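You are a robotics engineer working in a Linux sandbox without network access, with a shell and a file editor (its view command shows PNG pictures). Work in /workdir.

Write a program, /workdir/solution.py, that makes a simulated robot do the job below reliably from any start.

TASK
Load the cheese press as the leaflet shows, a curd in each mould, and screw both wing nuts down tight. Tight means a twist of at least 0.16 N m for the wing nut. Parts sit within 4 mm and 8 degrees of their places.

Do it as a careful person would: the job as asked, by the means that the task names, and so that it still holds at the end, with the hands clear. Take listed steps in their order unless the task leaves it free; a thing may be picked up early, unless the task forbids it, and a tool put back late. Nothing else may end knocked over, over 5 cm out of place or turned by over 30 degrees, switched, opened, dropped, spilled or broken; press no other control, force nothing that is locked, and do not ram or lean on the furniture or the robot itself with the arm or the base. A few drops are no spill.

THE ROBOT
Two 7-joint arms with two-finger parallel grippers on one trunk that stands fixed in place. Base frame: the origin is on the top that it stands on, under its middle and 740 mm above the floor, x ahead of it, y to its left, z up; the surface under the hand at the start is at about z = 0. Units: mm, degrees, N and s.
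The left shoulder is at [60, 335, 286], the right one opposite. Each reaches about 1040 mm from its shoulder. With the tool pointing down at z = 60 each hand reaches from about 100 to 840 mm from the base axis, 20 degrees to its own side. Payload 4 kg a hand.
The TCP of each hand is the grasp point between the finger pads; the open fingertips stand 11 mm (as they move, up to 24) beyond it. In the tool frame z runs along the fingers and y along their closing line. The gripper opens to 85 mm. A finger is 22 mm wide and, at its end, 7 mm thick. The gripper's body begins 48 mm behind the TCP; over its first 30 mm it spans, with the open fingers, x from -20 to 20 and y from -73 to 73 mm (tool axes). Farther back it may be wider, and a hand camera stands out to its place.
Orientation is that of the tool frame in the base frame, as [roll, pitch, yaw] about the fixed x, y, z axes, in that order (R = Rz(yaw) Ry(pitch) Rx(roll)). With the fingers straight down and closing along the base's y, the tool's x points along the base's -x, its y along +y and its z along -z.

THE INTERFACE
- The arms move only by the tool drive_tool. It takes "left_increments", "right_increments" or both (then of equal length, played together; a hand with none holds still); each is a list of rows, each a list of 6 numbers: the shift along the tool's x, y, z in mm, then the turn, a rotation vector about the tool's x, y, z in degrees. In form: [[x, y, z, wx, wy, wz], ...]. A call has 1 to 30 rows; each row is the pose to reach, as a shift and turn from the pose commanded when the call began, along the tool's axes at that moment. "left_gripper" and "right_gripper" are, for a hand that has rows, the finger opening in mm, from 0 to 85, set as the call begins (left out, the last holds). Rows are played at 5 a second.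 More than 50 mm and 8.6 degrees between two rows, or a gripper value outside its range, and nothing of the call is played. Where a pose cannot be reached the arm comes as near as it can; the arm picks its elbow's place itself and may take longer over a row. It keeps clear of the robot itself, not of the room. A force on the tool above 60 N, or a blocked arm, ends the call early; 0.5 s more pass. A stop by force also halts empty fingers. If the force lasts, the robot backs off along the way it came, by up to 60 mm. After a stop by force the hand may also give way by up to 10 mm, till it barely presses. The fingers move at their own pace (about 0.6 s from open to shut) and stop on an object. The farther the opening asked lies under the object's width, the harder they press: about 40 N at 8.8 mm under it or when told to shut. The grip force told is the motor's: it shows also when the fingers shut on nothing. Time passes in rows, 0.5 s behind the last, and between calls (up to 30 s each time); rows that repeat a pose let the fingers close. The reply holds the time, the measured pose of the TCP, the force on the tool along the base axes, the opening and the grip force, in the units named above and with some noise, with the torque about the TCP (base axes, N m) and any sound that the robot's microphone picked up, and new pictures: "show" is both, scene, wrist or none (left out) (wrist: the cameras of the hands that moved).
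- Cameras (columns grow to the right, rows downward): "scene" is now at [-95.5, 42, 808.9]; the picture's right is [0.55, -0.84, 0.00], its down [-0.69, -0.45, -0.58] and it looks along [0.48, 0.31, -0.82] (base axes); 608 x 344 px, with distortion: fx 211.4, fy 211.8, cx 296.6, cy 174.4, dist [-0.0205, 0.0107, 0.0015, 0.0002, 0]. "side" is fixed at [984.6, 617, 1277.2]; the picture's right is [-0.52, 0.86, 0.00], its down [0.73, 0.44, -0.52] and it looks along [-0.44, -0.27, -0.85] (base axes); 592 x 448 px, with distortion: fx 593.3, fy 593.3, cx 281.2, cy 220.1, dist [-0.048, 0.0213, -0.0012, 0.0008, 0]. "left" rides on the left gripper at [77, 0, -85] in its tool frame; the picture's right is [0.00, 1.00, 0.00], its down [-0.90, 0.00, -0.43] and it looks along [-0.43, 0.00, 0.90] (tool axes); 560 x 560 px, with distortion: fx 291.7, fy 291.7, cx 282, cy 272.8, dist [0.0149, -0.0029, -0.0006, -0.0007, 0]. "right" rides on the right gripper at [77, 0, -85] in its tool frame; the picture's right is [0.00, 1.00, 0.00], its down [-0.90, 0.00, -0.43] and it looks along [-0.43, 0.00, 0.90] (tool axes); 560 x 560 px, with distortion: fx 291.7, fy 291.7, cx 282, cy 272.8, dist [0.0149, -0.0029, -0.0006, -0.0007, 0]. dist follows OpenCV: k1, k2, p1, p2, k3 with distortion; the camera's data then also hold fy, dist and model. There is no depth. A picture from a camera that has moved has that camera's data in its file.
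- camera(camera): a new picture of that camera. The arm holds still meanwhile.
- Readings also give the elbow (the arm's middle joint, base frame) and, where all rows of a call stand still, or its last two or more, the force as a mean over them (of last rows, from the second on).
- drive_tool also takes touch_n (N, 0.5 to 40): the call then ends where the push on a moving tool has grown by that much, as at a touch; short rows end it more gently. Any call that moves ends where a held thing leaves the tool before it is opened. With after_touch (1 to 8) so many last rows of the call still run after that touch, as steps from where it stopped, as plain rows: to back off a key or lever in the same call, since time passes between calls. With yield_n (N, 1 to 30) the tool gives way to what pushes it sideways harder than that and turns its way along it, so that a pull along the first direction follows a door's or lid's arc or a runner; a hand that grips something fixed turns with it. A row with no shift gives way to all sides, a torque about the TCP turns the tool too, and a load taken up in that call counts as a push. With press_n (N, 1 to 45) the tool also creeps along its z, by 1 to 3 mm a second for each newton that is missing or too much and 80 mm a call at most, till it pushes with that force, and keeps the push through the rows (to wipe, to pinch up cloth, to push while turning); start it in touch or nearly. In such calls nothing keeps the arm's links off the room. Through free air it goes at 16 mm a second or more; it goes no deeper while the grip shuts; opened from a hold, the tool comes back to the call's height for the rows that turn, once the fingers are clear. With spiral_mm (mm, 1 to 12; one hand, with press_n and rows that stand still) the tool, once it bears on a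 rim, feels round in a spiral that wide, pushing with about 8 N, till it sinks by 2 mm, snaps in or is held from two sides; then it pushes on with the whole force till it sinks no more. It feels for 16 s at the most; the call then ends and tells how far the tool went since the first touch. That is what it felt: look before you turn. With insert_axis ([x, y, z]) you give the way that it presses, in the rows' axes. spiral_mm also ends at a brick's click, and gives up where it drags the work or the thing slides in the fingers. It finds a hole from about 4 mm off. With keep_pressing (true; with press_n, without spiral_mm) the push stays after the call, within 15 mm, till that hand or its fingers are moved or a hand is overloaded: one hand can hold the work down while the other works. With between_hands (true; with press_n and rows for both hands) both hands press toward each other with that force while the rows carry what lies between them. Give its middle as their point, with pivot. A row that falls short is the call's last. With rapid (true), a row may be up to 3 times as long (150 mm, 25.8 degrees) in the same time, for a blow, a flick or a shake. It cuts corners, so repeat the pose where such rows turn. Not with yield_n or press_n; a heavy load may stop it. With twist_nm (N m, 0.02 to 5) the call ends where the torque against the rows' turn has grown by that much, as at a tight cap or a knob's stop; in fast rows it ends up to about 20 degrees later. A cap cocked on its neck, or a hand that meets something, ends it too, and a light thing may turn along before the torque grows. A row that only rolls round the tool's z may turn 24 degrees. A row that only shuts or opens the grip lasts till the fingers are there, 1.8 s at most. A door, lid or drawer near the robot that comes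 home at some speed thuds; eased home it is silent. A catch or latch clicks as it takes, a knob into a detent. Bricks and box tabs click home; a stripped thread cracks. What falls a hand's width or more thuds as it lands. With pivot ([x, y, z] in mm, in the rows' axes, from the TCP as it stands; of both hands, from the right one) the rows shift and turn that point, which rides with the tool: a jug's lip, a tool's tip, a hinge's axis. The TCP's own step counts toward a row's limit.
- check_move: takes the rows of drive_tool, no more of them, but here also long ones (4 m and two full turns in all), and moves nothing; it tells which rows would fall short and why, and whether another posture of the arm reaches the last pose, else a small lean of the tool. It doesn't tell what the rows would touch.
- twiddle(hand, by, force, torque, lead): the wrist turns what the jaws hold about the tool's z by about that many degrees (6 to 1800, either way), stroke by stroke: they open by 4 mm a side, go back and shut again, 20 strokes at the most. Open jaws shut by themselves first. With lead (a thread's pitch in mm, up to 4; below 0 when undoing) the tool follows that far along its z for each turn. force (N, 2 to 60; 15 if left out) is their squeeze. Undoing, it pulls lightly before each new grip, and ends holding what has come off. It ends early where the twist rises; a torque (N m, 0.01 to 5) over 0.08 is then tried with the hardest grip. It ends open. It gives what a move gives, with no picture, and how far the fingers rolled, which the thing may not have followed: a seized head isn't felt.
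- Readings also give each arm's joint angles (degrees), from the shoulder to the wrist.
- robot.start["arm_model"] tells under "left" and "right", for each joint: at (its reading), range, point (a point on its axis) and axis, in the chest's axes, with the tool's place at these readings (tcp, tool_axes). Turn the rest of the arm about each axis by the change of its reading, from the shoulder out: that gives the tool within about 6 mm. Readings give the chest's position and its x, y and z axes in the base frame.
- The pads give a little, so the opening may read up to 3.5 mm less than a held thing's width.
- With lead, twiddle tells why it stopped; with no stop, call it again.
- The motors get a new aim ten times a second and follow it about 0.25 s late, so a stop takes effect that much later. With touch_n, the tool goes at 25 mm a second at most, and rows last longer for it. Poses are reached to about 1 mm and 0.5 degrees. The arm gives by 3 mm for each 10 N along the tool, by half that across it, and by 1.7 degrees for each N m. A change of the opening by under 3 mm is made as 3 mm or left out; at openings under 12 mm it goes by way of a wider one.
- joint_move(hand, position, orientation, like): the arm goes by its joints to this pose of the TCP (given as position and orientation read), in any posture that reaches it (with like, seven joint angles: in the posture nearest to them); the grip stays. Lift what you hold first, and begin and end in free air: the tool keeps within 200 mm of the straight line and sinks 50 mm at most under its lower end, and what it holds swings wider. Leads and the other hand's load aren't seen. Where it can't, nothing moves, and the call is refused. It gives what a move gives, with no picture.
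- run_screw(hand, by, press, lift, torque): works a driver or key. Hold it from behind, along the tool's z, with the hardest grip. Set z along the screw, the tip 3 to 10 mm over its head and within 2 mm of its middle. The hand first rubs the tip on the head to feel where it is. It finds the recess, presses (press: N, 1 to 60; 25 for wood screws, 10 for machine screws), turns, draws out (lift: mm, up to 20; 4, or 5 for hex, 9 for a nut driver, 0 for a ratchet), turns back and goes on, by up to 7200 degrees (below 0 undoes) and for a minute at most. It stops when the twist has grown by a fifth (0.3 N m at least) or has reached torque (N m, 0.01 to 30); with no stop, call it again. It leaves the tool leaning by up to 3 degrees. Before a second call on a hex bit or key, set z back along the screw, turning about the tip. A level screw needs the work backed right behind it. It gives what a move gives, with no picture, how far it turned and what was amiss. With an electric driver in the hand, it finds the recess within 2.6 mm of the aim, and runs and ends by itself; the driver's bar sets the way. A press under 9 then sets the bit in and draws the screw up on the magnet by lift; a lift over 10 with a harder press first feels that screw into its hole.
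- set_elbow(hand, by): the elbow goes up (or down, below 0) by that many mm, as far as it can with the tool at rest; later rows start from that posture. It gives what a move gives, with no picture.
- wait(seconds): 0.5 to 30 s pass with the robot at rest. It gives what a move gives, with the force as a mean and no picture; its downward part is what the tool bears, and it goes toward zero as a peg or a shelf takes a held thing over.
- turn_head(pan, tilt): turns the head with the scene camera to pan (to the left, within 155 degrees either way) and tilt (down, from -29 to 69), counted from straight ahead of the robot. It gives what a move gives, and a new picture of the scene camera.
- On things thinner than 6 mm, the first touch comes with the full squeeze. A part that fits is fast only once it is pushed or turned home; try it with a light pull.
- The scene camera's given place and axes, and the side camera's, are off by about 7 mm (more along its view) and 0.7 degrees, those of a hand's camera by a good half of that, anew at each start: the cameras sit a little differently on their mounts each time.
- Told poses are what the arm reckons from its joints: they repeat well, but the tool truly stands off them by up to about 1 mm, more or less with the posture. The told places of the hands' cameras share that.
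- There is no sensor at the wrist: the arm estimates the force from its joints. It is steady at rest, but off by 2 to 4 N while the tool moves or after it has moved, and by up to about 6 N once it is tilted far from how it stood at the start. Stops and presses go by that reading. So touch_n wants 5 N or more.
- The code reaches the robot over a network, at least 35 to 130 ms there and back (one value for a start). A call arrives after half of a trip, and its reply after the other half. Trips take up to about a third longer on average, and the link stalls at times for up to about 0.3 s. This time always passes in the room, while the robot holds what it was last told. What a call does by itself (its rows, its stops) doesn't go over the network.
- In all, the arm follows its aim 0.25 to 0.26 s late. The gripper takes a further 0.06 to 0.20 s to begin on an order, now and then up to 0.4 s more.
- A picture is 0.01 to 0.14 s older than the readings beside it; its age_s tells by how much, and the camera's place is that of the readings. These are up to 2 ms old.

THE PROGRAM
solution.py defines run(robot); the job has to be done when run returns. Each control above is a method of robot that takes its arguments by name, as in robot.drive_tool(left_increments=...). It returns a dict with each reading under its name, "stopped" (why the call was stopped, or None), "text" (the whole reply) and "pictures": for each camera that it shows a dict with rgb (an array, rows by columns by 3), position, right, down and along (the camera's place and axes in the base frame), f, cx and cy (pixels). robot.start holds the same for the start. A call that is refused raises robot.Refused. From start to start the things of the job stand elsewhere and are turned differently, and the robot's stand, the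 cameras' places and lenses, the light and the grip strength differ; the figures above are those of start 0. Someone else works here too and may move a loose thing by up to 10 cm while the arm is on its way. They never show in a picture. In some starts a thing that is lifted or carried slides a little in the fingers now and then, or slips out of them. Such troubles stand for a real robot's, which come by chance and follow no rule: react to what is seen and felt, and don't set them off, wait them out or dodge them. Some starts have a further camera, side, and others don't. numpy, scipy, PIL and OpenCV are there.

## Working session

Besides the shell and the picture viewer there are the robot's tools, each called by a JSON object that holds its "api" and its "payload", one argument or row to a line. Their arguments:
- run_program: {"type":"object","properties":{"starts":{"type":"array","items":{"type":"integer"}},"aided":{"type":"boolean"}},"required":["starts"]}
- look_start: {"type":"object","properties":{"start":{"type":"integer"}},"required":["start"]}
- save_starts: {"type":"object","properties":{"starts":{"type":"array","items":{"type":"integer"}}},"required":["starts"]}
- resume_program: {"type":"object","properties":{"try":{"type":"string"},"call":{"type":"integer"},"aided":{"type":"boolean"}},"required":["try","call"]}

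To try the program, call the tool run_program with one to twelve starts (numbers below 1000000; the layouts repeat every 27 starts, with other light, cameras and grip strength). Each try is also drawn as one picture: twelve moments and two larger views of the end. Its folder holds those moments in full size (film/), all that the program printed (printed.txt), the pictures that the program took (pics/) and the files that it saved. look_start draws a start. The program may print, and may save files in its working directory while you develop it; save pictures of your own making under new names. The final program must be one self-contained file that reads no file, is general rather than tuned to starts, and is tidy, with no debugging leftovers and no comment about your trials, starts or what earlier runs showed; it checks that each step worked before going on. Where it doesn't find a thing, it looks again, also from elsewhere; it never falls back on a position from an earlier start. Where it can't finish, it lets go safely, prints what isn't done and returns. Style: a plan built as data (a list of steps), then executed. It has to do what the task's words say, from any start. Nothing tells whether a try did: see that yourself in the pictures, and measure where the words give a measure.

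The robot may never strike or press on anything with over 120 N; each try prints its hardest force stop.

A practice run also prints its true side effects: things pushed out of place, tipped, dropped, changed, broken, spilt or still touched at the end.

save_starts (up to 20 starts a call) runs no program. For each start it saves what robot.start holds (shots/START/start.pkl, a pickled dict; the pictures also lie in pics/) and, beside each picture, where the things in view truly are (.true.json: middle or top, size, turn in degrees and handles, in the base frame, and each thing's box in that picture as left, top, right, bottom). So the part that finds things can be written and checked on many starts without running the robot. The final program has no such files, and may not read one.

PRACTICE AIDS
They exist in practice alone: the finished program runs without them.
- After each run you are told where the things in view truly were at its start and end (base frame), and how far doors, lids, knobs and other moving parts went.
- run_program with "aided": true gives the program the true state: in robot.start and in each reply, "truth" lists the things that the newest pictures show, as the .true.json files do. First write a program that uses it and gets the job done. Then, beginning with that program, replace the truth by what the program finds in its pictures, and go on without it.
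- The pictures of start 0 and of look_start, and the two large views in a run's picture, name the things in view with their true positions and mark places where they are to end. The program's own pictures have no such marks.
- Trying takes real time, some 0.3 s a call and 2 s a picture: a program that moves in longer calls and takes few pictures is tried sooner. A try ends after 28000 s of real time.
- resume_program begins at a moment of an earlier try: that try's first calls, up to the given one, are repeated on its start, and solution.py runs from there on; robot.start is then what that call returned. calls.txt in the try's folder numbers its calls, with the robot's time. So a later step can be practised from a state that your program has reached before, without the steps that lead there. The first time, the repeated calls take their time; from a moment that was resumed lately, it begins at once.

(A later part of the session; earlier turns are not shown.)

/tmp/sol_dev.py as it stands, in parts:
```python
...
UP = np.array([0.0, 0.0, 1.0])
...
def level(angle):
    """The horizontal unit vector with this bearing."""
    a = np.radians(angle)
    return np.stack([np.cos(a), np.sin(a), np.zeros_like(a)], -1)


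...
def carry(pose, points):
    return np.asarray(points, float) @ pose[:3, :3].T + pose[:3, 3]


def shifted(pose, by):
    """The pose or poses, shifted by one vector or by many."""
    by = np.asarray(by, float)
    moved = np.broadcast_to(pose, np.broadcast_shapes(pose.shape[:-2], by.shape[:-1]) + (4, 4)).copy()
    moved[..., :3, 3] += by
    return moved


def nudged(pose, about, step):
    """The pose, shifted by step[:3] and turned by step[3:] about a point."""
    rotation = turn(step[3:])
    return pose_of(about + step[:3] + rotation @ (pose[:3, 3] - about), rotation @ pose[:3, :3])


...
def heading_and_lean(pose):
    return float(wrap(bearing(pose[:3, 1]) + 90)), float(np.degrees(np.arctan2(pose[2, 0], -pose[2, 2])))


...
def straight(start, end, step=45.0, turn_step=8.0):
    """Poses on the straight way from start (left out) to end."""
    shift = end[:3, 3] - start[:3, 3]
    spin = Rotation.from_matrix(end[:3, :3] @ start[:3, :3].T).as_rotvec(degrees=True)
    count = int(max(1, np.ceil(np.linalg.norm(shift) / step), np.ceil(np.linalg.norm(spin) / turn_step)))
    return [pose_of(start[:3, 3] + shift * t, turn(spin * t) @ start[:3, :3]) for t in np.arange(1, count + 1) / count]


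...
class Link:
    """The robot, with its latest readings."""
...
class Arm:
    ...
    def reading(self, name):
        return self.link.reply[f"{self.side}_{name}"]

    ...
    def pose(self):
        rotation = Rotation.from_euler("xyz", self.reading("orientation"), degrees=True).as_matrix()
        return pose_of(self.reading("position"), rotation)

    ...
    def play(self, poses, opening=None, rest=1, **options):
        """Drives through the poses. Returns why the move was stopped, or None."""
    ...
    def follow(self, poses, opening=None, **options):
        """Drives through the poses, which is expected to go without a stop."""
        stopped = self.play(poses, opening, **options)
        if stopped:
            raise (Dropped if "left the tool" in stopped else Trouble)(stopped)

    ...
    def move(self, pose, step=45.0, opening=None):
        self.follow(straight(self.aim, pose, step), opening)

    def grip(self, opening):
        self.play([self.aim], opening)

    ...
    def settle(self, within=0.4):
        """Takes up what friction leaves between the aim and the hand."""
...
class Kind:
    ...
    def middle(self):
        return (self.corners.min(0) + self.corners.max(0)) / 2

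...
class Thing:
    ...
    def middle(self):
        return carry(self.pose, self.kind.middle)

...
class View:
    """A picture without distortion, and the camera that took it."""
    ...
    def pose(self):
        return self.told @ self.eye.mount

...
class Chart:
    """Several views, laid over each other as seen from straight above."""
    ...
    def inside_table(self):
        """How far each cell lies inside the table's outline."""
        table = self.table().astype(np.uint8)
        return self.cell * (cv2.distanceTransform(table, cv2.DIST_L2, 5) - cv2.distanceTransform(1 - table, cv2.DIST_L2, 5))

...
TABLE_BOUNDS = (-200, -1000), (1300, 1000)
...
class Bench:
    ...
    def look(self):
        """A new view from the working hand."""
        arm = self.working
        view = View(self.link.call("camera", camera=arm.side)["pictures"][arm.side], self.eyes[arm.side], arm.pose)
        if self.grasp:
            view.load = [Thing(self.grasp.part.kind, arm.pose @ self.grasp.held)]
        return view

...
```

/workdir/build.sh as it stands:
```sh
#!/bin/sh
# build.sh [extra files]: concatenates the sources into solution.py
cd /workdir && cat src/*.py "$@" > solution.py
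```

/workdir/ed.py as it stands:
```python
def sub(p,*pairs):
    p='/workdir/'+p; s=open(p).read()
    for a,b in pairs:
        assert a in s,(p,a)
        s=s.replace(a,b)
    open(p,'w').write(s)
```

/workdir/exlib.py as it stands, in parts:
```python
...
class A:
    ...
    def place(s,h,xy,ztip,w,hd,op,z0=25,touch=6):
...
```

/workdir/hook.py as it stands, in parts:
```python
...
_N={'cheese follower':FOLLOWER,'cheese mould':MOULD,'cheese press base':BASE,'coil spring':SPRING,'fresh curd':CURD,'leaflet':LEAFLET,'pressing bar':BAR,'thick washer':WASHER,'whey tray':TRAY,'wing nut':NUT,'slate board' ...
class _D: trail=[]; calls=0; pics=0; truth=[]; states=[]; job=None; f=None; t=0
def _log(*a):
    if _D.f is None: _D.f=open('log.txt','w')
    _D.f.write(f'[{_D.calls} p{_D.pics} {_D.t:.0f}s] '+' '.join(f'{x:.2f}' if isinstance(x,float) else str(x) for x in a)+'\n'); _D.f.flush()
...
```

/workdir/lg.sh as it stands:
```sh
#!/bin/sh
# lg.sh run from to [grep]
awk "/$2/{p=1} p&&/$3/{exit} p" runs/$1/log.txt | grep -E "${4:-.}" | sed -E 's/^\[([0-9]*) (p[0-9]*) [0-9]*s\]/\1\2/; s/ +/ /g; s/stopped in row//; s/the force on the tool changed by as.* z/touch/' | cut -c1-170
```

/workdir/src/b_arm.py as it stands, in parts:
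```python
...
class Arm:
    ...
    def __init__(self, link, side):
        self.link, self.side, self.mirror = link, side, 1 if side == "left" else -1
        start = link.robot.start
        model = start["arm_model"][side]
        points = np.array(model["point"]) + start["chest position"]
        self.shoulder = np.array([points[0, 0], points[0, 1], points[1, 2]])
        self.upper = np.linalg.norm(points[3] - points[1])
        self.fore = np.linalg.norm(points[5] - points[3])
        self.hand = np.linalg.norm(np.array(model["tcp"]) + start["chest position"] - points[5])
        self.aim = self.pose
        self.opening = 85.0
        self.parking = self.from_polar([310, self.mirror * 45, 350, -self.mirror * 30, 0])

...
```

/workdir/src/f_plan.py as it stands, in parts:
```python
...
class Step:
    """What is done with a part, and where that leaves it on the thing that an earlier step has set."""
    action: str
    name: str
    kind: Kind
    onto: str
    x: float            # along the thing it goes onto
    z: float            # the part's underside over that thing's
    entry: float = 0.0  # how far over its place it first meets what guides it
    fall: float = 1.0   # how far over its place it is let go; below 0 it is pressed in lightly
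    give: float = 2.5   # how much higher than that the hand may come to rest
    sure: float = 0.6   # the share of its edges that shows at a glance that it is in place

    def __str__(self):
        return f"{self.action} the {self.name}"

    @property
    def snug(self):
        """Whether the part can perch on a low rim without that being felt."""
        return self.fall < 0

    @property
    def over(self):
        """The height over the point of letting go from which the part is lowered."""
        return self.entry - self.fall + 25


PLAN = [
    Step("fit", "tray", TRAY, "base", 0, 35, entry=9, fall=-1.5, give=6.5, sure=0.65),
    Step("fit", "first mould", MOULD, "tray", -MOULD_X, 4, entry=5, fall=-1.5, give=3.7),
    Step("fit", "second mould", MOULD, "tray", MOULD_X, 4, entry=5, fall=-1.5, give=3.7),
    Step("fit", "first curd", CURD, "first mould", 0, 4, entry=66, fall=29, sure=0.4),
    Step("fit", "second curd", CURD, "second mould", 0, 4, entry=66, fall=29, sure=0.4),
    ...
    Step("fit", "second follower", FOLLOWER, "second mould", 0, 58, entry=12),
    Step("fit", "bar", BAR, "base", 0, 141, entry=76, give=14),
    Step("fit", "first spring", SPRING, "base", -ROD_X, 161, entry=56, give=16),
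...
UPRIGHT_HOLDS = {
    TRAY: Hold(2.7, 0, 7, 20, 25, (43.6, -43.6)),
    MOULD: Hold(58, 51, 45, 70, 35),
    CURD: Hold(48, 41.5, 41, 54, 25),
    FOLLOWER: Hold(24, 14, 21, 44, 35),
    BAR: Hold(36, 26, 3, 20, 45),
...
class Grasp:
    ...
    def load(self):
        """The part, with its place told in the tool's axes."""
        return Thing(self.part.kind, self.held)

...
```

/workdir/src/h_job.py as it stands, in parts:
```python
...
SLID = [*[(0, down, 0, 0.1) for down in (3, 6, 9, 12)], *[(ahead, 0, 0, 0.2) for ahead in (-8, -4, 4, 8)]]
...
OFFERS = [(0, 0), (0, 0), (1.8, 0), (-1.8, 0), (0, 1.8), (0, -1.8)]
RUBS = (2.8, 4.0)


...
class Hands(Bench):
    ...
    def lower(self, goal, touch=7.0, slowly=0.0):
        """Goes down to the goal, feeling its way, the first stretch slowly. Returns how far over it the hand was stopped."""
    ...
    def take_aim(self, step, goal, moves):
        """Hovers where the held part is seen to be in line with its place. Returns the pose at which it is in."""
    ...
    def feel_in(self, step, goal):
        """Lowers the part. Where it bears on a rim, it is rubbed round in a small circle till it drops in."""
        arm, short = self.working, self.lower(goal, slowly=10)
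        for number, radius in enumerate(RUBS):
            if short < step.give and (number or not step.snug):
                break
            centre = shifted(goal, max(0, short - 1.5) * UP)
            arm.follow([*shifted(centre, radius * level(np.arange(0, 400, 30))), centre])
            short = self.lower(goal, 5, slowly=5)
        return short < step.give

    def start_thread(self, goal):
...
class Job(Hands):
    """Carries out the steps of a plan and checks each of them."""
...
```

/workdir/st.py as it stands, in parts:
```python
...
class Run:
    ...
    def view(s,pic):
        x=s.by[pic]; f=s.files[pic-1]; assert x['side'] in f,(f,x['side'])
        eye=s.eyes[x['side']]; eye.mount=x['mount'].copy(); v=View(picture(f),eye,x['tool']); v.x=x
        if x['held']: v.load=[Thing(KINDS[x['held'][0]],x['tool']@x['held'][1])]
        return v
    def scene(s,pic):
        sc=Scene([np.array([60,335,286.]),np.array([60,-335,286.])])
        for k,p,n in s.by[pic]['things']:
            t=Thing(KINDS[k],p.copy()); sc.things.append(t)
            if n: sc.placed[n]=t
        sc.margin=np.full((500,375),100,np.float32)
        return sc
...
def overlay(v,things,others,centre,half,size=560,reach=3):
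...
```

View /tmp/v.png

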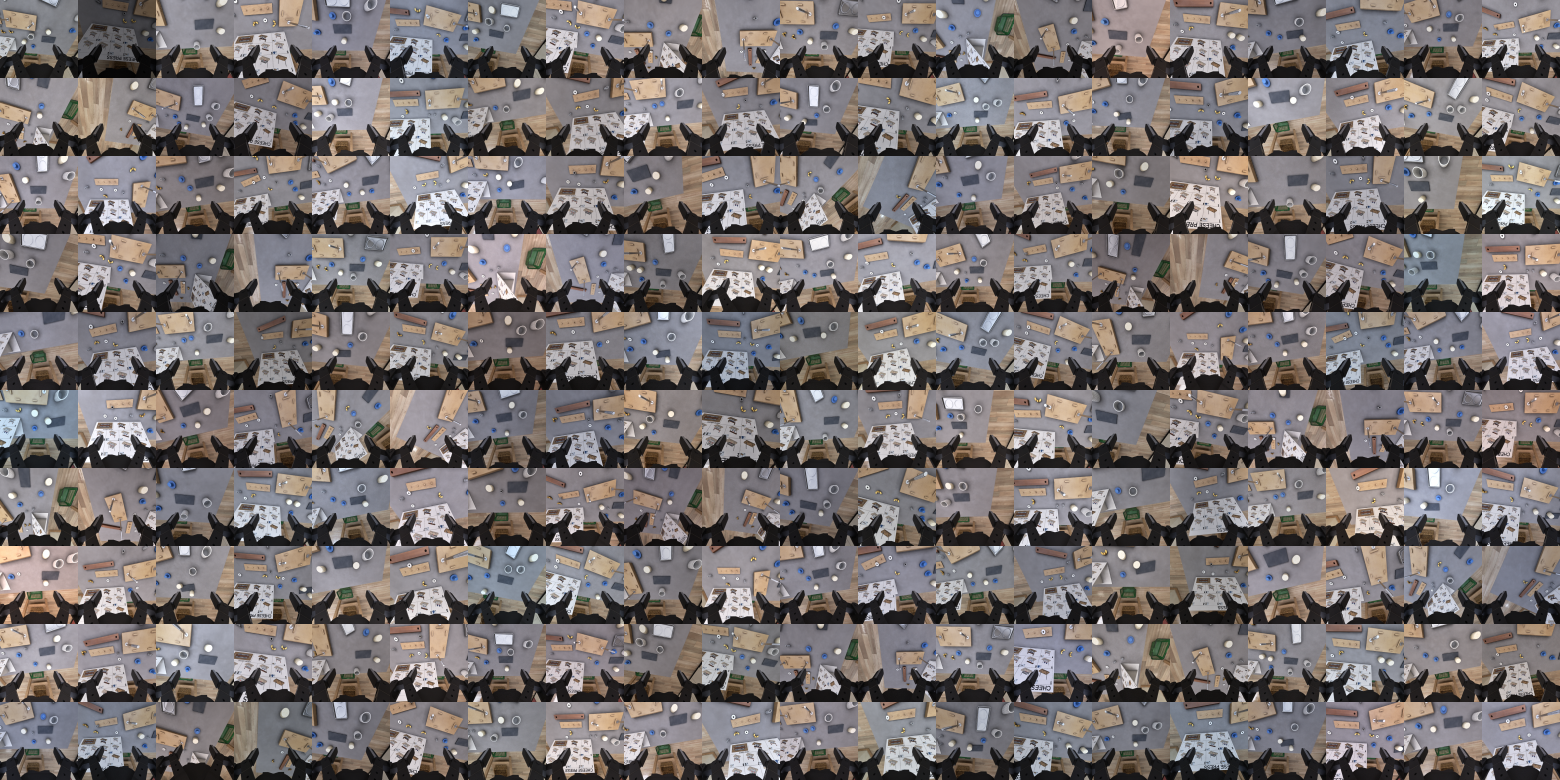

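```bash
cd /workdir
for s in 51 44; do echo "--$s"; ./lg.sh 024_start$s "fit the bar" "first spring" "plan|hold|lower|seated|askew|search|stop|PRINT|OFFER"; done
```

```text
--51
250p43 plan right [ 70.1 -439.7 10. ] tilt 0 hl [-14.5 -35. ] [ 185.9 -616.5 27.9] hl [-50.5 -35. ] 7.08
271p45 plan right [ 140.9 -561. 9.9] tilt 0 hl [-50.5 -11.6] final hl [ 86.8 -12. ] 1.66
290p48 hold 0.68 0.74 0.70 0.00 d [-0. 0. -0.] rot [ 0. -0.7 0. ] err [-0.4 -0.2 0.4] ttilt 1 dyaw -0.1
295p48 stop  22 (right hand): touch [349.7, 179.7]
296p48 stop  4 (right hand): touch [349.7, 179.7]
296p48 lower {'slowly': 10} 10.14 F [0.0, 0.0, 1.8]
299p49 seated 1 0.49 [-0.5 0.5 0. ] err [ -0.8 0.3 -12. ] ttilt 4 dyaw -0.2
307p51 seated 3 0.33 [0.4 1.1 0. ] err [ 0.5 0.7 -12. ] ttilt 4 dyaw 0.8
307p51 askew 0.83 [-0.3 -0.8 11.8] 4.42
307p51 PRINT fit the bar: it does not sit at its place
307p51 plan left [ 275.2 -172.2 162.8] tilt 4 hl [-93.6 4.4] final hl [-93.2 0. ] 0.07
328p54 hold 0.81 0.81 0.84 0.00 d [0. 0.5 0. ] rot [ 0. -0.5 -0. ] err [-0.1 -0.1 1.1] ttilt 1 dyaw -0.5
330p54 lower {'slowly': 10} 0.00 F [1.0, 2.4, 0.1]
333p55 seated 1 0.85 [-0.3 -0.2 0. ] err [ 0.2 -0.4 0. ] ttilt 0 dyaw -0.0
--44
294p56 plan right [ 324.3 -533.3 10. ] tilt 0 hl [-82.1 -12. ] final hl [-78. -12.] 0.98
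318p59 hold 0.15 0.20 0.15 0.00 d [ 0. -0.3 0. ] rot [ 0. -1.2 0. ] err [-0.3 2. -1.7] ttilt 13 dyaw -0.2
323p59 stop  9 (right hand): touch [348.1, 240.7]
324p59 stop  6 (right hand): touch [348.1, 237.4]
325p59 stop  14 (right hand): touch [348.1, 214.7]
326p59 stop  6 (right hand): touch [348.1, 211.4]
327p59 stop  12 (right hand): touch [348.1, 200.2]
328p59 stop  9 (right hand): touch [348.1, 193.3]
329p59 stop  8 (right hand): touch [348.1, 189.3]
330p59 stop  8 (right hand): touch [348.1, 184.4]
331p59 stop  4 (right hand): touch [348.1, 183.8]
331p59 lower {'slowly': 10} 14.21 F [-0.1, 5.5, 0.5]
333p59 stop  4 (right hand): touch [348.1, 181.2]
333p59 lower {'slowly': 5} 11.61 F [1.7, 3.9, 0.9]
336p60 seated 1 0.40 [ 0.7 -0.7 0. ] err [ 2.3 -0. -15. ] ttilt 4 dyaw 0.0
344p62 seated 3 0.31 [ 0.6 -0.6 0. ] err [ 2.1 -0.2 -15. ] ttilt 4 dyaw 0.1
344p62 askew 0.32 [-1.7 0.3 3.7] 12.78
357p65 search pressing bar 3 160 (array([ 366. , -173.4, 165.8]), 4, np.float64(0.86), np.float64(0.73), 'err [-0. 0.6 -0.2] ttilt 4 dyaw 0.5')
357p65 PRINT fit the bar: it does not sit at its place
357p65 plan left [ 366. -173.4 165.8] tilt 4 hl [-78.5 7.6] final hl [-78.4 12. ] 0.06
379p68 hold 0.82 0.82 0.74 0.00 d [ 0. -0.1 -0. ] rot [-0. 0.1 0. ] err [0.7 0.7 1.1] ttilt 1 dyaw -0.5
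383p68 stop  8 (left hand): touch [246.1, 350.3]
384p68 stop  6 (left hand): touch [246.0, 350.3]
384p68 lower {'slowly': 10} 76.46 F [-0.3, -0.1, -2.7]
386p68 stop  5 (left hand): touch [242.5, 350.3]
387p68 stop  2 (left hand): touch [242.6, 350.3]
387p68 lower {'slowly': 5} 73.06 F [-0.4, 1.6, -5.0]
389p68 stop  5 (left hand): touch [239.6, 350.3]
389p68 lower {'slowly': 5} 70.06 F [-0.4, 1.7, -7.2]
389p68 OFFER failed
391p69 hold 0.71 0.80 0.82 0.83 d [-0.6 0. -0.1] rot [-0. -1.6 0. ] err [0.1 1.2 1.3] ttilt 1 dyaw 0.5
393p70 hold 0.83 0.83 0.83 0.74 d [ 0. 0.4 -0. ] rot [ 0. 0.6 -0. ] err [-0.3 1.5 0.8] ttilt 1 dyaw 0.5
398p70 stop  6 (left hand): touch [245.8, 350.3]
399p70 stop  6 (left hand): touch [245.7, 350.3]
399p70 lower {'slowly': 10} 76.23 F [-0.4, 1.0, -1.9]
401p70 stop  5 (left hand): touch [240.3, 350.3]
402p70 stop  4 (left hand): touch [240.3, 350.3]
402p70 lower {'slowly': 5} 70.83 F [-2.3, 5.4, -3.4]
404p70 stop  4 (left hand): touch [237.2, 350.3]
405p70 stop  3 (left hand): touch [237.2, 350.3]
405p70 lower {'slowly': 5} 67.73 F [-1.7, 4.3, -1.6]
405p70 OFFER failed
407p71 hold 0.82 0.82 0.83 0.82 d [ 0. -0.1 -0. ] rot [-0. 0.1 0. ] err [0.3 0.5 0.5] ttilt 1 dyaw 0.5
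412p71 stop  7 (left hand): touch [245.7, 350.3]
413p71 stop  5 (left hand): touch [245.7, 350.3]
413p71 lower {'slowly': 10} 76.22 F [-1.1, -0.1, -1.8]
415p71 stop  5 (left hand): touch [241.1, 350.3]
416p71 stop  3 (left hand): touch [240.6, 350.2]
416p71 lower {'slowly': 5} 71.12 F [-1.5, 4.4, -3.7]
418p71 stop  5 (left hand): touch [238.0, 350.3]
418p71 lower {'slowly': 5} 68.52 F [-1.9, 2.1, -4.4]
418p71 OFFER failed
420p72 hold 0.74 0.74 0.82 0.79 d [-1.7 0.1 -0.4] rot [ 0. 1. -0.] err [0.1 1.8 0.3] ttilt 0 dyaw 0.3
425p72 lower {'slowly': 10} 0.00 F [-2.2, 1.5, -1.6]
428p73 seated 1 0.87 [-0.9 0.6 0. ] err [-0.1 0.6 0. ] ttilt 0 dyaw 0.4
```

```bash
cd /workdir && for s in 45 53 47 48; do echo "--$s"; ./lg.sh 024_start$s "fit the bar" "first spring" "plan|hold|lower|seated 1|search|PRINT|OFFER|picked" | cut -c1-125; done
```

```text
--45
268p50 plan left [ 240.2 -151.1 10. ] tilt 0 hl [-93.4 -0. ] final hl [-76.6 0. ] 0.56
290p52 picked w 36.00 F 35.60 strain 25.50
295p53 hold 0.62 0.75 0.74 0.00 d [-0. -0.2 -1.3] rot [0. 0.3 0. ] err [ 0.1 -1.2 1.3] ttilt 0 dyaw -0.5
300p53 lower {'slowly': 10} 11.10 F [-1.4, -2.2, 1.6]
303p54 seated 1 0.48 [-0.3 -1.4 0. ] err [ -0.6 -1.4 -12. ] ttilt 4 dyaw -0.0
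311p56 PRINT fit the bar: it does not sit at its place
311p56 plan right [267.9 215.7 161.8] tilt 6 hl [103.4 5.4] final hl [103.5 -0. ] 0.10
329p58 picked w 36.00 F 34.40 strain 18.60
333p59 hold 0.75 0.74 0.73 0.00 d [0. 0. 0.] rot [ 0. -0.9 -0. ] err [0.5 1. 1.8] ttilt 1 dyaw 0.6
337p59 lower {'slowly': 10} 11.66 F [-0.5, 1.6, 1.0]
340p60 seated 1 0.45 [-0.5 1.1 0. ] err [ 0.8 2.4 -12. ] ttilt 4 dyaw -0.0
362p65 search pressing bar 3 160 (array([265.3, 215.5, 160.7]), 3, np.float64(0.57), np.float64(0.63), 'err [-0.7 0.5 -2.3] t
362p65 PRINT fit the bar: it does not sit at its place
362p65 plan right [265.3 215.5 160.7] tilt 3 hl [103.1 -2.5] final hl [103.6 -0. ] 0.09
377p67 picked w 36.00 F 35.80 strain 14.60
378p67 PRINT fit the bar: the right arm fell short by 6 mm
386p67 plan right [539.7 150.5 10. ] tilt 0 hl [120.1 12. ] final hl [103.6 12. ] 0.54
399p69 picked w 36.00 F 35.80 strain 23.55
404p70 hold 0.45 0.85 0.51 0.00 d [ 0.6 -0. -2.7] rot [ 0. -0.7 -0. ] err [0.5 0.7 0.4] ttilt 1 dyaw 0.4
406p71 hold 0.80 0.80 0.80 0.00 d [-0. 0.1 0. ] rot [-0. 0. 0.] err [-0.2 0.9 1.2] ttilt 0 dyaw 0.5
412p71 lower {'slowly': 10} 11.17 F [0.8, 0.6, 1.7]
415p72 seated 1 0.50 [-0.6 0.5 0. ] err [ -0.9 2.2 -12. ] ttilt 4 dyaw -0.8
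424p74 PRINT fit the bar: it does not sit at its place
424p74 plan right [266.2 215. 163.4] tilt 4 hl [103.7 7.8] final hl [103.5 12. ] 0.08
440p76 picked w 36.00 F 36.00 strain 17.30
441p76 PRINT fit the bar: the right arm fell short by 8 mm
448p76 plan right [539.9 151. 10. ] tilt 0 hl [45.2 12. ] final hl [103.5 12. ] 0.53
463p78 picked w 36.00 F 35.60 strain 0.43
468p79 hold 0.84 0.84 0.84 0.00 d [ 0. -0. -0.] rot [-0. 0.1 0. ] err [0.2 0.4 0.6] ttilt 0 dyaw 0.3
474p79 lower {'slowly': 10} 76.36 F [-0.7, 0.2, 1.2]
477p79 lower {'slowly': 5} 69.36 F [0.2, -1.0, -1.7]
480p79 lower {'slowly': 5} 66.46 F [-0.2, -2.9, -0.8]
480p79 OFFER failed
482p80 hold 0.83 0.83 0.83 0.83 d [-0. -0.1 0. ] rot [ 0. 0.6 -0. ] err [-0.2 0.5 1.3] ttilt 1 dyaw -0.3
488p80 lower {'slowly': 10} 76.04 F [0.6, 0.3, 0.2]
490p80 lower {'slowly': 5} 73.14 F [0.7, -3.1, -1.2]
493p80 lower {'slowly': 5} 66.54 F [1.5, -2.4, -2.5]
493p80 OFFER failed
495p81 hold 0.82 0.85 0.85 0.85 d [ 0. 0.1 -0. ] rot [ 0. 1.6 -0. ] err [0.2 1.2 0.8] ttilt 2 dyaw -0.5
497p82 hold 0.81 0.83 0.82 0.83 d [ 0. -0.2 -0. ] rot [ 0. -0.1 -0. ] err [0.6 0.7 0.3] ttilt 0 dyaw -0.5
503p82 lower {'slowly': 10} 75.88 F [0.0, -0.2, 0.4]
505p82 lower {'slowly': 5} 75.78 F [0.8, 0.6, -1.0]
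508p82 lower {'slowly': 5} 70.98 F [-0.6, 0.0, -0.9]
508p82 OFFER failed
510p83 hold 0.82 0.82 0.82 0.81 d [-0. 0.1 0. ] rot [-0. 0.9 0. ] err [ 0.3 0.4 -0.3] ttilt 0 dyaw 0.4
515p83 lower {'slowly': 10} 0.00 F [0.4, -0.2, 0.7]
518p84 seated 1 0.86 [ 0.7 -1.3 0. ] err [ 0.9 1.4 -0. ] ttilt 0 dyaw 0.5
--53
281p52 plan right [ 654.2 -411.4 10. ] tilt 0 hl [-34.6 0. ] final hl [-13.7 0. ] 0.49
293p54 picked w 36.00 F 29.60 strain 12.40
297p54 PRINT fit the bar: the right arm fell short by 7 mm
304p54 plan right [ 419.8 -450.5 10. ] tilt 0 hl [-30. -12.] final hl [-13.7 -12. ] 0.71
319p56 picked w 36.00 F 28.10 strain 11.60
324p57 hold 0.64 0.66 0.62 0.00 d [0. 0.3 0. ] rot [0. 0.4 0. ] err [-1. 0.5 0.3] ttilt 0 dyaw 0.4
324p57 PRINT fit the bar: the press base is not where it was
345p60 search press base 3 160 (array([ 348.2, -248.2, 108.5]), 0, np.float64(0.89), 0.35, 'err [-0.8 -0.2 0. ] ttilt 0 dyaw 
365p65 search press base 8 330 (array([ 348.2, -248.2, 108.5]), 0, np.float64(0.91), 0.38, 'err [-0.8 -0.2 0. ] ttilt 0 dyaw 
365p65 plan right [478.5 30.7 10. ] tilt 0 hl [14.9 0. ] final hl [-13.8 0. ] 0.44
381p67 picked w 36.00 F 28.00 strain 4.50
386p68 hold 0.79 0.81 0.80 0.00 d [ 0. 0.8 -0. ] rot [0. 0.2 0. ] err [-0.5 -0.9 0.4] ttilt 0 dyaw 0.1
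392p68 lower {'slowly': 10} 10.96 F [-0.1, 2.2, 0.7]
395p69 seated 1 0.48 [ 0.9 -0.9 0. ] err [ -0.1 -2.3 -12. ] ttilt 4 dyaw 0.3
416p74 search pressing bar 3 160 (array([ 348.6, -247.8, 163.1]), 4, np.float64(0.88), np.float64(0.73), 'err [-0.4 -0.8 0.1]
416p74 PRINT fit the bar: it does not sit at its place
416p74 plan left [ 348.6 -247.8 163.1] tilt 4 hl [-14.1 7.6] final hl [-13.8 12. ] 0.06
435p76 picked w 36.00 F 27.30 strain 7.40
436p76 PRINT fit the bar: the left arm fell short by 25 mm
444p76 plan right [480.7 30.6 10. ] tilt 0 hl [75. 0.] final hl [-13.8 0. ] 0.57
463p78 picked w 36.00 F 27.60 strain 1.50
468p79 hold 0.61 0.80 0.61 0.00 d [ 0. 0.6 -1.6] rot [0. 0.1 0. ] err [ 0.7 -0.4 1.1] ttilt 0 dyaw 0.3
470p80 hold 0.83 0.82 0.80 0.00 d [ 0. -0. 0.] rot [0. 0.2 0. ] err [ 0.9 -1.1 1.5] ttilt 0 dyaw 0.4
476p80 lower {'slowly': 10} 20.09 F [-1.7, 1.9, -0.7]
478p80 lower {'slowly': 5} 0.00 F [-0.1, 1.7, -1.5]
481p81 seated 1 0.83 [-0.6 0.7 0. ] err [-0.7 -0.4 0. ] ttilt 0 dyaw 0.1
--47
249p46 plan left [ 179.3 -141.1 10. ] tilt 0 hl [-100.8 -0. ] final hl [-109.6 0. ] 0.86
261p48 picked w 35.90 F 36.10 strain 24.80
266p49 hold 0.75 0.78 0.76 0.00 d [-0. -0.2 -0. ] rot [0. 0.3 0. ] err [ 0.7 -0. 0.2] ttilt 0 dyaw 0.5
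271p49 lower {'slowly': 10} 0.00 F [0.3, -1.6, 2.1]
274p50 seated 1 0.85 [-0.6 -0.1 0. ] err [ 0. 0.4 -0. ] ttilt 0 dyaw 0.5
--48
289p57 plan left [ 145.1 -126.8 10. ] tilt 0 hl [-64.3 -0. ] final hl [ 6.4 -0. ] 1.28
308p59 picked w 36.10 F 19.80 strain 12.20
314p60 hold 0.69 0.74 0.75 0.00 d [-0. 0.3 -0. ] rot [ 0. -0.1 0. ] err [ 0. -0.4 0.2] ttilt 0 dyaw 0.3
319p60 lower {'slowly': 10} 19.16 F [0.9, 1.1, 0.7]
321p60 lower {'slowly': 5} 0.00 F [-0.3, 0.7, 1.4]
324p61 seated 1 0.83 [-0.1 -0. 0. ] err [ 0.2 -0.6 -0. ] ttilt 0 dyaw -0.5
```

```bash
cd /workdir && cat tr.py; python tr.py 024_start53 left 433 439; python tr.py 024_start45 right 376 380;python tr.py 024_start45 right 469 481; python - <<'E'
from st import *
ims=[]
for r,ps in (('024_start45',(55,56,74)),):
    R=Run(r)
    for p in ps:
        v=R.view(p); sc=R.scene(p); b=sc.placed['base']
        ims.append(overlay(v,[],[],carry(b.pose,[0,0,160]),190,size=520))
cv2.imwrite('/tmp/v.png',np.hstack(ims))
E
```

```text
import pickle,sys,numpy as np
T=pickle.load(open(f'runs/{sys.argv[1]}/trail.pkl','rb')); s=sys.argv[2]
for i in range(int(sys.argv[3]),int(sys.argv[4])+1):
    t=T[i-1]
    if s+'_position' in t and t['name']!='camera': print(i,{k[:5]:v for k,v in t['args'].items()} if t['name']=='drive_tool' else t['name'],t[s+'_position'],t[s+'_orientation'],t[s+'_ft_force'],t[s+'_wrist_torque'],t[s+'_gripper_width'],(t['stopped'] or '')[15:18])
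433 {} [346.3, -248.0, 181.7] [-179.8, -7.7, -13.8] [0.1, -0.1, -0.4] [0.01, 0.11, 0.11] 51.6 
434 {} [346.3, -247.9, 181.3] [-179.8, -7.7, -14.3] [0.1, -0.3, -0.6] [0.01, 0.13, 0.18] 51.6 
435 {'left_': 26.0} [346.7, -247.1, 181.2] [-179.8, -7.2, -14.2] [-0.4, 1.8, 0.3] [0.18, 0.0, 0.1] 36.0 
436 {} [344.9, -245.5, 181.8] [-178.8, -6.6, -14.5] [0.3, 0.3, -16.9] [-0.15, 0.02, 0.12] 36.0 
438 {} [427.0, -155.9, 182.6] [178.3, -8.7, 20.4] [-0.2, 0.8, -0.8] [-0.03, 0.05, 0.09] 36.0 
376 {} [266.1, 216.3, 179.5] [-179.9, 2.7, 103.3] [0.1, -0.2, -0.4] [-0.04, -0.01, 0.08] 51.2 
377 {'right': 26.0} [266.1, 216.4, 179.4] [-179.9, 2.7, 103.3] [-0.3, -0.4, 0.0] [-0.02, -0.04, 0.11] 36.0 
378 {} [265.7, 216.9, 210.5] [-179.9, 2.7, 103.3] [-0.4, -0.9, -2.1] [-0.04, -0.01, -0.09] 36.0 
380 {} [384.9, 220.6, 99.5] [179.8, 2.6, 103.4] [-1.2, -0.5, -2.6] [0.03, -0.02, 0.11] 36.0 
469 {'touch': 7.0} [264.6, 214.3, 248.8] [179.9, -11.8, 103.3] [1.0, 0.0, 1.7] [-0.04, 0.1, 0.2] 36.0 
470 {} [265.8, 213.6, 249.8] [179.8, -11.8, 103.8] [-0.8, 0.2, -0.8] [-0.04, -0.07, 0.05] 36.0 
471 {} [266.0, 212.6, 249.0] [179.9, -11.8, 103.3] [-1.7, 0.8, -1.6] [-0.08, -0.17, 0.05] 36.0 
472 {} [265.5, 213.0, 249.8] [-179.8, -11.9, 103.7] [0.4, -1.1, -1.4] [0.16, 0.01, -0.03] 36.0 
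473 {'touch': 7.0} [265.6, 213.3, 245.8] [-179.9, -12.1, 103.7] [-0.2, -0.2, 1.2] [0.12, -0.01, -0.01] 36.0 8 (
474 {'touch': 7.0} [265.4, 213.5, 245.9] [-179.9, -12.0, 103.6] [-0.7, 0.2, 1.2] [0.15, -0.16, -0.05] 36.0 6 (
475 {} [266.4, 211.5, 243.3] [180.0, -11.6, 103.4] [0.1, 0.2, -1.3] [-0.18, -0.05, -0.11] 36.0 
476 {'touch': 5} [266.9, 211.8, 240.0] [180.0, -11.7, 103.4] [-0.6, -1.3, -2.3] [0.19, -0.19, -0.05] 36.0 5 (
477 {'touch': 5} [266.5, 211.7, 238.9] [180.0, -11.6, 103.5] [0.2, -1.0, -1.7] [-0.11, -0.09, 0.03] 36.0 4 (
478 {} [267.3, 211.7, 237.5] [179.9, -11.7, 103.5] [1.5, -4.0, -1.4] [-0.35, -0.1, -0.03] 36.0 
479 {'touch': 5} [266.5, 211.8, 235.5] [179.9, -11.6, 103.3] [0.6, -4.0, -1.0] [0.06, -0.1, 0.06] 36.0 4 (
480 {'touch': 5} [266.6, 211.8, 236.0] [179.9, -11.7, 103.4] [-0.2, -2.9, -0.8] [-0.12, -0.05, -0.01] 36.0 3 (
481 {'touch': 15} [264.6, 214.0, 269.8] [-179.8, -12.1, 103.7] [0.0, 0.6, -3.1] [0.04, 0.08, -0.14] 36.0 
```

View /tmp/v.png

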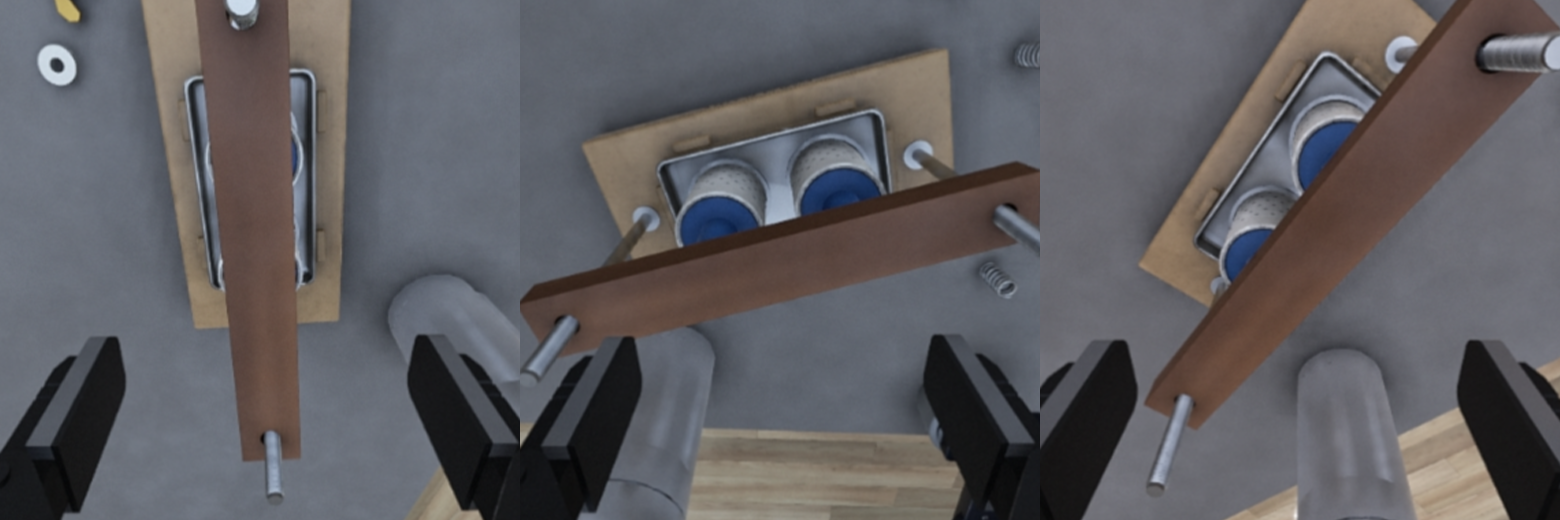

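```bash
cd /workdir && python - <<'E'
from ed import sub
sub('src/h_job.py',('''RUBS = (2.8, 4.0)
''','''# A part that bears on a rim is rubbed once round a circle of these radii and then in a spiral back to the middle.
RUBS = (2.8, 4.0)
SPIRAL = np.minimum(np.linspace(2, 0, 28), 1)[:, None] * level(30 * np.arange(28))
'''),
('''        """Lowers the part. Where it bears on a rim, it is rubbed round in a small circle till it drops in."""
        arm, short = self.working, self.lower(goal, slowly=10)
        for number, radius in enumerate(RUBS):
            if short < step.give and (number or not step.snug):
                break
            centre = shifted(goal, max(0, short - 1.5) * UP)
            arm.follow([*shifted(centre, radius * level(np.arange(0, 400, 30))), centre])
            short = self.lower(goal, 5, slowly=5)
        return short < step.give
''','''        """Lowers the part, and rubs it round wherever it is held up. Returns whether it came down to its place."""
        short, radii, doubt = self.lower(goal, slowly=10), list(RUBS), step.snug
        while radii and (doubt or short >= step.give):
            self.working.follow(shifted(goal, max(0, short - 1.5) * UP + radii[0] * SPIRAL))
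            short, before, doubt = self.lower(goal, step.push, slowly=5), short, False
            if before - short < 5:
                radii.pop(0)
        return short < step.give
'''))
sub('src/f_plan.py',('''    sure: float = 0.6 ''','''    push: float = 6.0   # the force with which it is pushed on after it was held up
    sure: float = 0.6 '''),('entry=76, give=14)','entry=76, give=4, push=12)'))
E
cat > resume.py <<'E'

def _restore(job,run,pic):
    import json,glob
    St=pickle.load(open(f'/workdir/runs/{run}/states.pkl','rb')); x=[s for s in St if s['pic']==pic][0]; K={k.name:k for k in _N.values()}
    files=[f for f in sorted(glob.glob(f'/workdir/runs/{run}/pics/*.png'),key=lambda f:int(f.split('/')[-1].split('_')[0])) if not f.split('/')[-1].startswith('000')]
    V=[]
    for s in St:
        if s['pic']<=pic: job.eyes[s['side']].mount=s['mount']
        if 'survey' in s['by']:
            f=files[s['pic']-1]; d=json.load(open(f.replace('.png','.json'))); d['rgb']=cv2.imread(f)[...,::-1]; V.append(View(d,job.eyes[s['side']],s['tool']))
    for s in St:
        if 'survey' not in s['by']: job.eyes[s['side']].mount=s['mount']
    sc=job.scene; sc.margin=Chart(V,*TABLE_BOUNDS,sc.robot,4).inside_table()
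    P={}
    for k,p,n in x['things']:
        t=Thing(K[k],p.copy()); sc.things.append(t)
        if n: P[n]=t
    sc.placed={n:P[n] for n in ['base']+[s.name for s in PLAN] if n in P}
    job.done={s for s in PLAN if s.name in P and (s.action=='fit' or P[s.name].pose[2,3]<211)}
    job.working=[a for a in job.arms if a.side==x['side']][0]; a=job.working; a.opening=a.width
    if x['held']:
        k=K[x['held'][0]]; job.grasp=Grasp(a,Thing(k,a.pose@x['held'][1]),a.pose,x['held'][1],UPRIGHT_HOLDS[k],60); a.opening=UPRIGHT_HOLDS[k].shut
_linit=Link.__init__
def _li(self,robot):
    if 'arm_model' not in robot.start: robot.start['arm_model']=pickle.load(open('/workdir/shots/0/start.pkl','rb'))['arm_model']
    _linit(self,robot)
Link.__init__=_li
E
cat > exp1.py <<'E'

def _run(robot):
    job=Job(robot,PLAN); _restore(job,'024_start45',53); step=PLAN[7]; a=job.working
    goal=job.take_aim(step,shifted(a.aim,-step.over*UP),SLID); h=heading_and_lean(goal)[0]
    job.lower(shifted(goal,80*UP)); a.settle()
    for dx,dy,yaw in [(0,0,0),(0,0,0),(1,0,0),(-1,0,0),(2,0,0),(0,0,0),(0,1.5,0),(0,-1.5,0),(0,0,0),(0,0,.7),(0,0,-.7),(-2.5,0,0),(0,0,0)]:
        g=nudged(goal,goal[:3,3],np.r_[dx*level(h)+dy*level(h+90),0,0,yaw]); _log('TRY',dx,dy,yaw)
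        if a.aim[2,3]<goal[2,3]+50: a.move(shifted(g,40*UP)); a.settle()
        r=job.feel_in(step,g); _log('  ->',r)
        s=a.play(straight(a.aim,shifted(g,40*UP),5),touch_n=15); _log('  up',a.pose[2,3]-goal[2,3],a.reading('ft_force'))
E
./build.sh hook.py resume.py exp1.py; sed -n 294,297p runs/024_start45/calls.txt | cut -c1-100
```

```text
294 453.5 s drive_tool
295 453.6 s camera
296 455.7 s drive_tool
297 456.5 s drive_tool
```

{"api": "resume_program", "payload": {
  "try": "024_start45",
  "call": 294,
  "aided": true
}}

```text
start 45: the program ran to its end; ended at 743 s after 124 calls; force stops 0; side effects: cheese bar is still touched; cheese bar does not stay where it was left; picture: runs/030_start45/film.png
truly, at the start (base frame, mm): cheese press base middle [267.0, 216.0, 109.0], turned 104.0 degrees; whey tray middle [203.0, 460.0, 10.0], turned 179.0 degrees; pressing bar middle [240.0, -152.0, 10.0], turned -93.0 degrees; cheese mould middle [404.0, 523.0, 35.0], turned 169.0 degrees; fresh curd middle [644.0, 504.0, 31.0], turned -170.0 degrees; cheese follower middle [451.0, 277.0, 22.0], turned -97.0 degrees; coil spring middle [363.0, 23.0, 20.0], turned -11.0 degrees; thick washer middle [433.0, 156.0, 4.0], turned 171.0 degrees; cheese mould middle [275.0, 619.0, 35.0], turned -154.0 degrees; fresh curd middle [552.0, 385.0, 33.0], turned 135.0 degrees; cheese follower middle [528.0, 129.0, 22.0], turned 57.0 degrees; coil spring middle [171.0, 7.0, 20.0], turned -149.0 degrees; thick washer middle [396.0, -294.0, 4.0], turned 172.0 degrees; wing nut middle [406.0, -38.0, 10.0], turned 87.0 degrees; wing nut middle [422.0, 100.0, 10.0], turned -104.0 degrees; peg board middle [327.0, -119.0, 12.0], turned -93.0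 degrees
truly, at the end (base frame, mm): cheese press base middle [267.0, 217.0, 109.0], turned 103.0 degrees; whey tray middle [268.0, 218.0, 45.0], turned -77.0 degrees; pressing bar middle [268.0, 217.0, 199.0], turned -77.0 degrees; cheese mould middle [259.0, 255.0, 74.0], turned 119.0 degrees; fresh curd middle [278.0, 180.0, 70.0], turned 70.0 degrees; cheese follower middle [259.0, 256.0, 119.0], turned -91.0 degrees; coil spring middle [363.0, 23.0, 20.0], turned -11.0 degrees; thick washer middle [433.0, 156.0, 4.0], turned 171.0 degrees; cheese mould middle [278.0, 179.0, 74.0], turned 133.0 degrees; fresh curd middle [260.0, 254.0, 70.0], turned 105.0 degrees; cheese follower middle [278.0, 179.0, 119.0], turned 79.0 degrees; coil spring middle [171.0, 7.0, 20.0], turned -149.0 degrees; thick washer middle [396.0, -294.0, 4.0], turned 172.0 degrees; wing nut middle [406.0, -38.0, 10.0], turned 87.0 degrees; wing nut middle [422.0, 100.0, 10.0], turned -104.0 degrees; peg board middle [327.0, -119.0, 12.0], turned -93.0 degrees
eback (most recent call last):
  File "solution.py", line 2252, in run
    try: _run(robot)
         ~~~~^^^^^^^
  File "solution.py", line 2290, in _run
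    if a.aim[2,3]<goal[2,3]+50: a.move(shifted(g,40*UP)); a.settle()
                                ~~~~~~^^^^^^^^^^^^^^^^^^
  File "solution.py", line 243, in move
    self.follow(straight(self.aim, pose, step), opening)
    ~~~~~~~~~~~^^^^^^^^^^^^^^^^^^^^^^^^^^^^^^^^^^^^^^^^^
  File "solution.py", line 231, in follow
    raise (Dropped if "left the tool" in stopped else Trouble)(stopped)
<run_path>.Trouble: the left arm fell short by 7 mm
```

```bash
cd /workdir; ./lg.sh 030_start45 "hold" "Traceback" "TRY|lower|->|up|hold" | cut -c1-80 | sed -E "s/\{'slowly': ([0-9]*)\}/s\1/; s/^[0-9]*p[0-9]* //" | tr '\n' ';' | sed 's/TRY/\nTRY/g'
```

```text
hold 0.57 0.75 0.74 0.00 d [-0. -0.1 -1.5] rot [0. 0.3 0. ] err [ 0. -0.1 1.;hold 0.76 0.76 0.76 0.00 d [-0. 0. 0.] rot [-0. -0. -0.] err [ 0.7 -0.3 0.8];
TRY 0 0 0;lower s10 20.16 F [0.4, 0.2, 3.8];lower s5 0.00 F [-1.7, -1.9, 2.5];-> True;up 39.86 [-1.1, 0.5, -1.4];
TRY 0 0 0;lower s10 0.00 F [0.7, -2.3, 2.1];-> True;up 39.96 [0.9, 0.0, 1.8];
TRY 1 0 0;lower s10 19.66 F [-0.6, 1.1, 0.7];lower s5 0.00 F [-0.3, 1.1, -0.5];-> True;up 40.36 [-0.9, -0.5, 0.9];
TRY -1 0 0;lower s10 38.76 F [0.7, -4.4, -2.0];lower s5 19.76 F [0.4, -0.5, 2.7];lower s5 0.00 F [1.3, -0.3, 0.5];-> True;up 39.76 [-0.6, -1.5, 0.1];
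TRY 2 0 0;lower s10 38.66 F [-1.0, -2.1, -1.3];lower s5 19.66 F [-0.1, 0.6, 2.8];lower s5 19.26 F [-1.7, 1.8, 2.5];lower s5 18.76 F [-1.2, 3.6, 3.5];-> False;up 37.36 [-1.6, 8.5, -3.6];
TRY 0 0 0;lower s10 18.96 F [-0.5, -0.4, 1.5];lower s5 0.00 F [-0.1, -2.1, -0.7];-> True;up 39.76 [-2.5, -1.1, -1.6];
TRY 0 1.50 0;lower s10 18.86 F [-2.9, -0.9, 1.8];lower s5 18.56 F [-3.6, -0.8, 1.7];lower s5 18.06 F [-1.5, -0.8, 1.4];-> False;up 39.36 [-3.7, -2.1, -2.4];
TRY 0 -1.50 0;lower s10 9.16 F [-1.2, 0.2, -0.2];lower s5 8.96 F [-1.4, -0.8, 0.6];lower s5 8.76 F [1.1, 1.0, 2.2];-> False;up 9.36 [-5.0, 3.4, 2.2];
TRY 0 0 0;lower s10 39.36 F [-4.7, -3.1, -1.8];lower s5 18.76 F [-5.0, -0.7, 0.3];lower s5 18.06 F [-5.8, -0.7, -0.2];lower s5 0.00 F [-5.5, -1.3, 1.1];-> True;up 38.56 [-3.2, -1.9, -2.4];
TRY 0 0 0.70;lower s10 8.96 F [-2.7, -3.6, 1.5];lower s5 8.76 F [-1.7, -3.8, 2.0];lower s5 8.56 F [-1.0, -1.1, 2.1];-> False;up 12.16 [-1.8, -2.3, -5.3];
TRY 0 0 -0.70;lower s10 17.36 F [-0.5, -5.0, 1.6];lower s5 9.66 F [3.6, -0.5, 0.5];lower s5 9.46 F [-0.6, -2.3, 2.0];lower s5 9.26 F [-0.1, -1.5, 0.9];-> False;up 8.96 [-2.9, 4.8, -0.1];
TRY -2.50 0 0;
```

```bash
cd /workdir && cat > exp1.py <<'E'

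def _run(robot):
    job=Job(robot,PLAN); _restore(job,'024_start45',53); step=PLAN[7]; a=job.working
    goal=job.take_aim(step,shifted(a.aim,-step.over*UP),SLID); h=heading_and_lean(goal)[0]
    job.lower(shifted(goal,80*UP)); a.settle(); job.lower(shifted(goal,40*UP),slowly=10); job.grasp=None
    def state():
        job.look(); return [(t['centre'],t['tilt']) for t in _D.truth if t['name']=='pressing bar']
    for dx,dy,yaw,z in [(0,0,0,18),(2,0,0,18),(-2,0,0,18),(0,1.5,0,18),(0,-1.5,0,18),(0,0,.7,18),(0,0,-.7,18),(0,0,.7,5),(1.5,1,0,18),(-1.5,-1,0,18),(0,0,-.9,5),(3,0,0,19),(-3,0,0,19)]:
        g=nudged(goal,goal[:3,3],np.r_[dx*level(h)+dy*level(h+90),0,0,yaw]); _log('TRY',dx,dy,yaw,z)
        a.play(straight(a.aim,shifted(g,28*UP))); a.settle()
        job.lower(shifted(g,z*UP),slowly=12)
        a.grip(45); _log('  released',state())
        c=shifted(goal,(a.aim[2,3]-goal[2,3])*UP)
        a.play(shifted(c,7*np.sin(np.linspace(0,4*np.pi,29))[:,None]*c[:3,1])); _log('  jostled',state())
        job.lower(shifted(goal,3*UP)); a.grip(26)
        s=a.play(straight(a.aim,shifted(goal,32*UP),5),touch_n=15); _log('  up',a.pose[2,3]-goal[2,3]); 
        z=state(); goal[2,3]=a.pose[2,3]-(z[0][0][2]-152) if z else goal[2,3]
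        a.grip(45); job.lower(shifted(goal,-4*UP)) if 0 else 0; a.grip(26) if 0 else 0
E
python - <<'E'
import re
s=open('/workdir/exp1.py').read()
s=s[:s.index("        job.lower(shifted(goal,3*UP))")]+'''        z=state()[0][0][2]-152
        job.lower(shifted(goal,z*UP)); a.grip(26)
        s=a.play(straight(a.aim,shifted(goal,30*UP),5),touch_n=15); _log('  up',a.pose[2,3]-goal[2,3])
'''
open('/workdir/exp1.py','w').write(s)
E
./build.sh hook.py resume.py exp1.py
```

```text
(no output)
```

{"api": "resume_program", "payload": {
  "try": "024_start45",
  "call": 294,
  "aided": true
}}

```text
start 45: the program ran to its end; ended at 718 s after 173 calls; force stops 0; side effects: cheese bar is still touched; picture: runs/031_start45/film.png
truly, at the start (base frame, mm): cheese press base middle [267.0, 216.0, 109.0], turned 104.0 degrees; whey tray middle [203.0, 460.0, 10.0], turned 179.0 degrees; pressing bar middle [240.0, -152.0, 10.0], turned -93.0 degrees; cheese mould middle [404.0, 523.0, 35.0], turned 169.0 degrees; fresh curd middle [644.0, 504.0, 31.0], turned -170.0 degrees; cheese follower middle [451.0, 277.0, 22.0], turned -97.0 degrees; coil spring middle [363.0, 23.0, 20.0], turned -11.0 degrees; thick washer middle [433.0, 156.0, 4.0], turned 171.0 degrees; cheese mould middle [275.0, 619.0, 35.0], turned -154.0 degrees; fresh curd middle [552.0, 385.0, 33.0], turned 135.0 degrees; cheese follower middle [528.0, 129.0, 22.0], turned 57.0 degrees; coil spring middle [171.0, 7.0, 20.0], turned -149.0 degrees; thick washer middle [396.0, -294.0, 4.0], turned 172.0 degrees; wing nut middle [406.0, -38.0, 10.0], turned 87.0 degrees; wing nut middle [422.0, 100.0, 10.0], turned -104.0 degrees; peg board middle [327.0, -119.0, 12.0],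 turned -93.0 degrees
truly, at the end (base frame, mm): cheese press base middle [267.0, 214.0, 109.0], turned 104.0 degrees; whey tray middle [268.0, 214.0, 45.0], turned -76.0 degrees; pressing bar middle [268.0, 215.0, 182.0], turned -76.0 degrees; cheese mould middle [259.0, 253.0, 74.0], turned 121.0 degrees; cheese follower middle [259.0, 253.0, 119.0], turned -90.0 degrees; coil spring middle [363.0, 23.0, 20.0], turned -11.0 degrees; thick washer middle [433.0, 156.0, 4.0], turned 171.0 degrees; cheese mould middle [278.0, 176.0, 74.0], turned 133.0 degrees; cheese follower middle [278.0, 176.0, 119.0], turned 79.0 degrees; coil spring middle [171.0, 7.0, 20.0], turned -149.0 degrees; thick washer middle [396.0, -294.0, 4.0], turned 172.0 degrees; wing nut middle [406.0, -38.0, 10.0], turned 87.0 degrees; wing nut middle [422.0, 100.0, 10.0], turned -104.0 degrees; peg board middle [327.0, -119.0, 12.0], turned -93.0 degrees; slate board middle [591.0, 455.0, 4.0], turned -81.0 degrees
```

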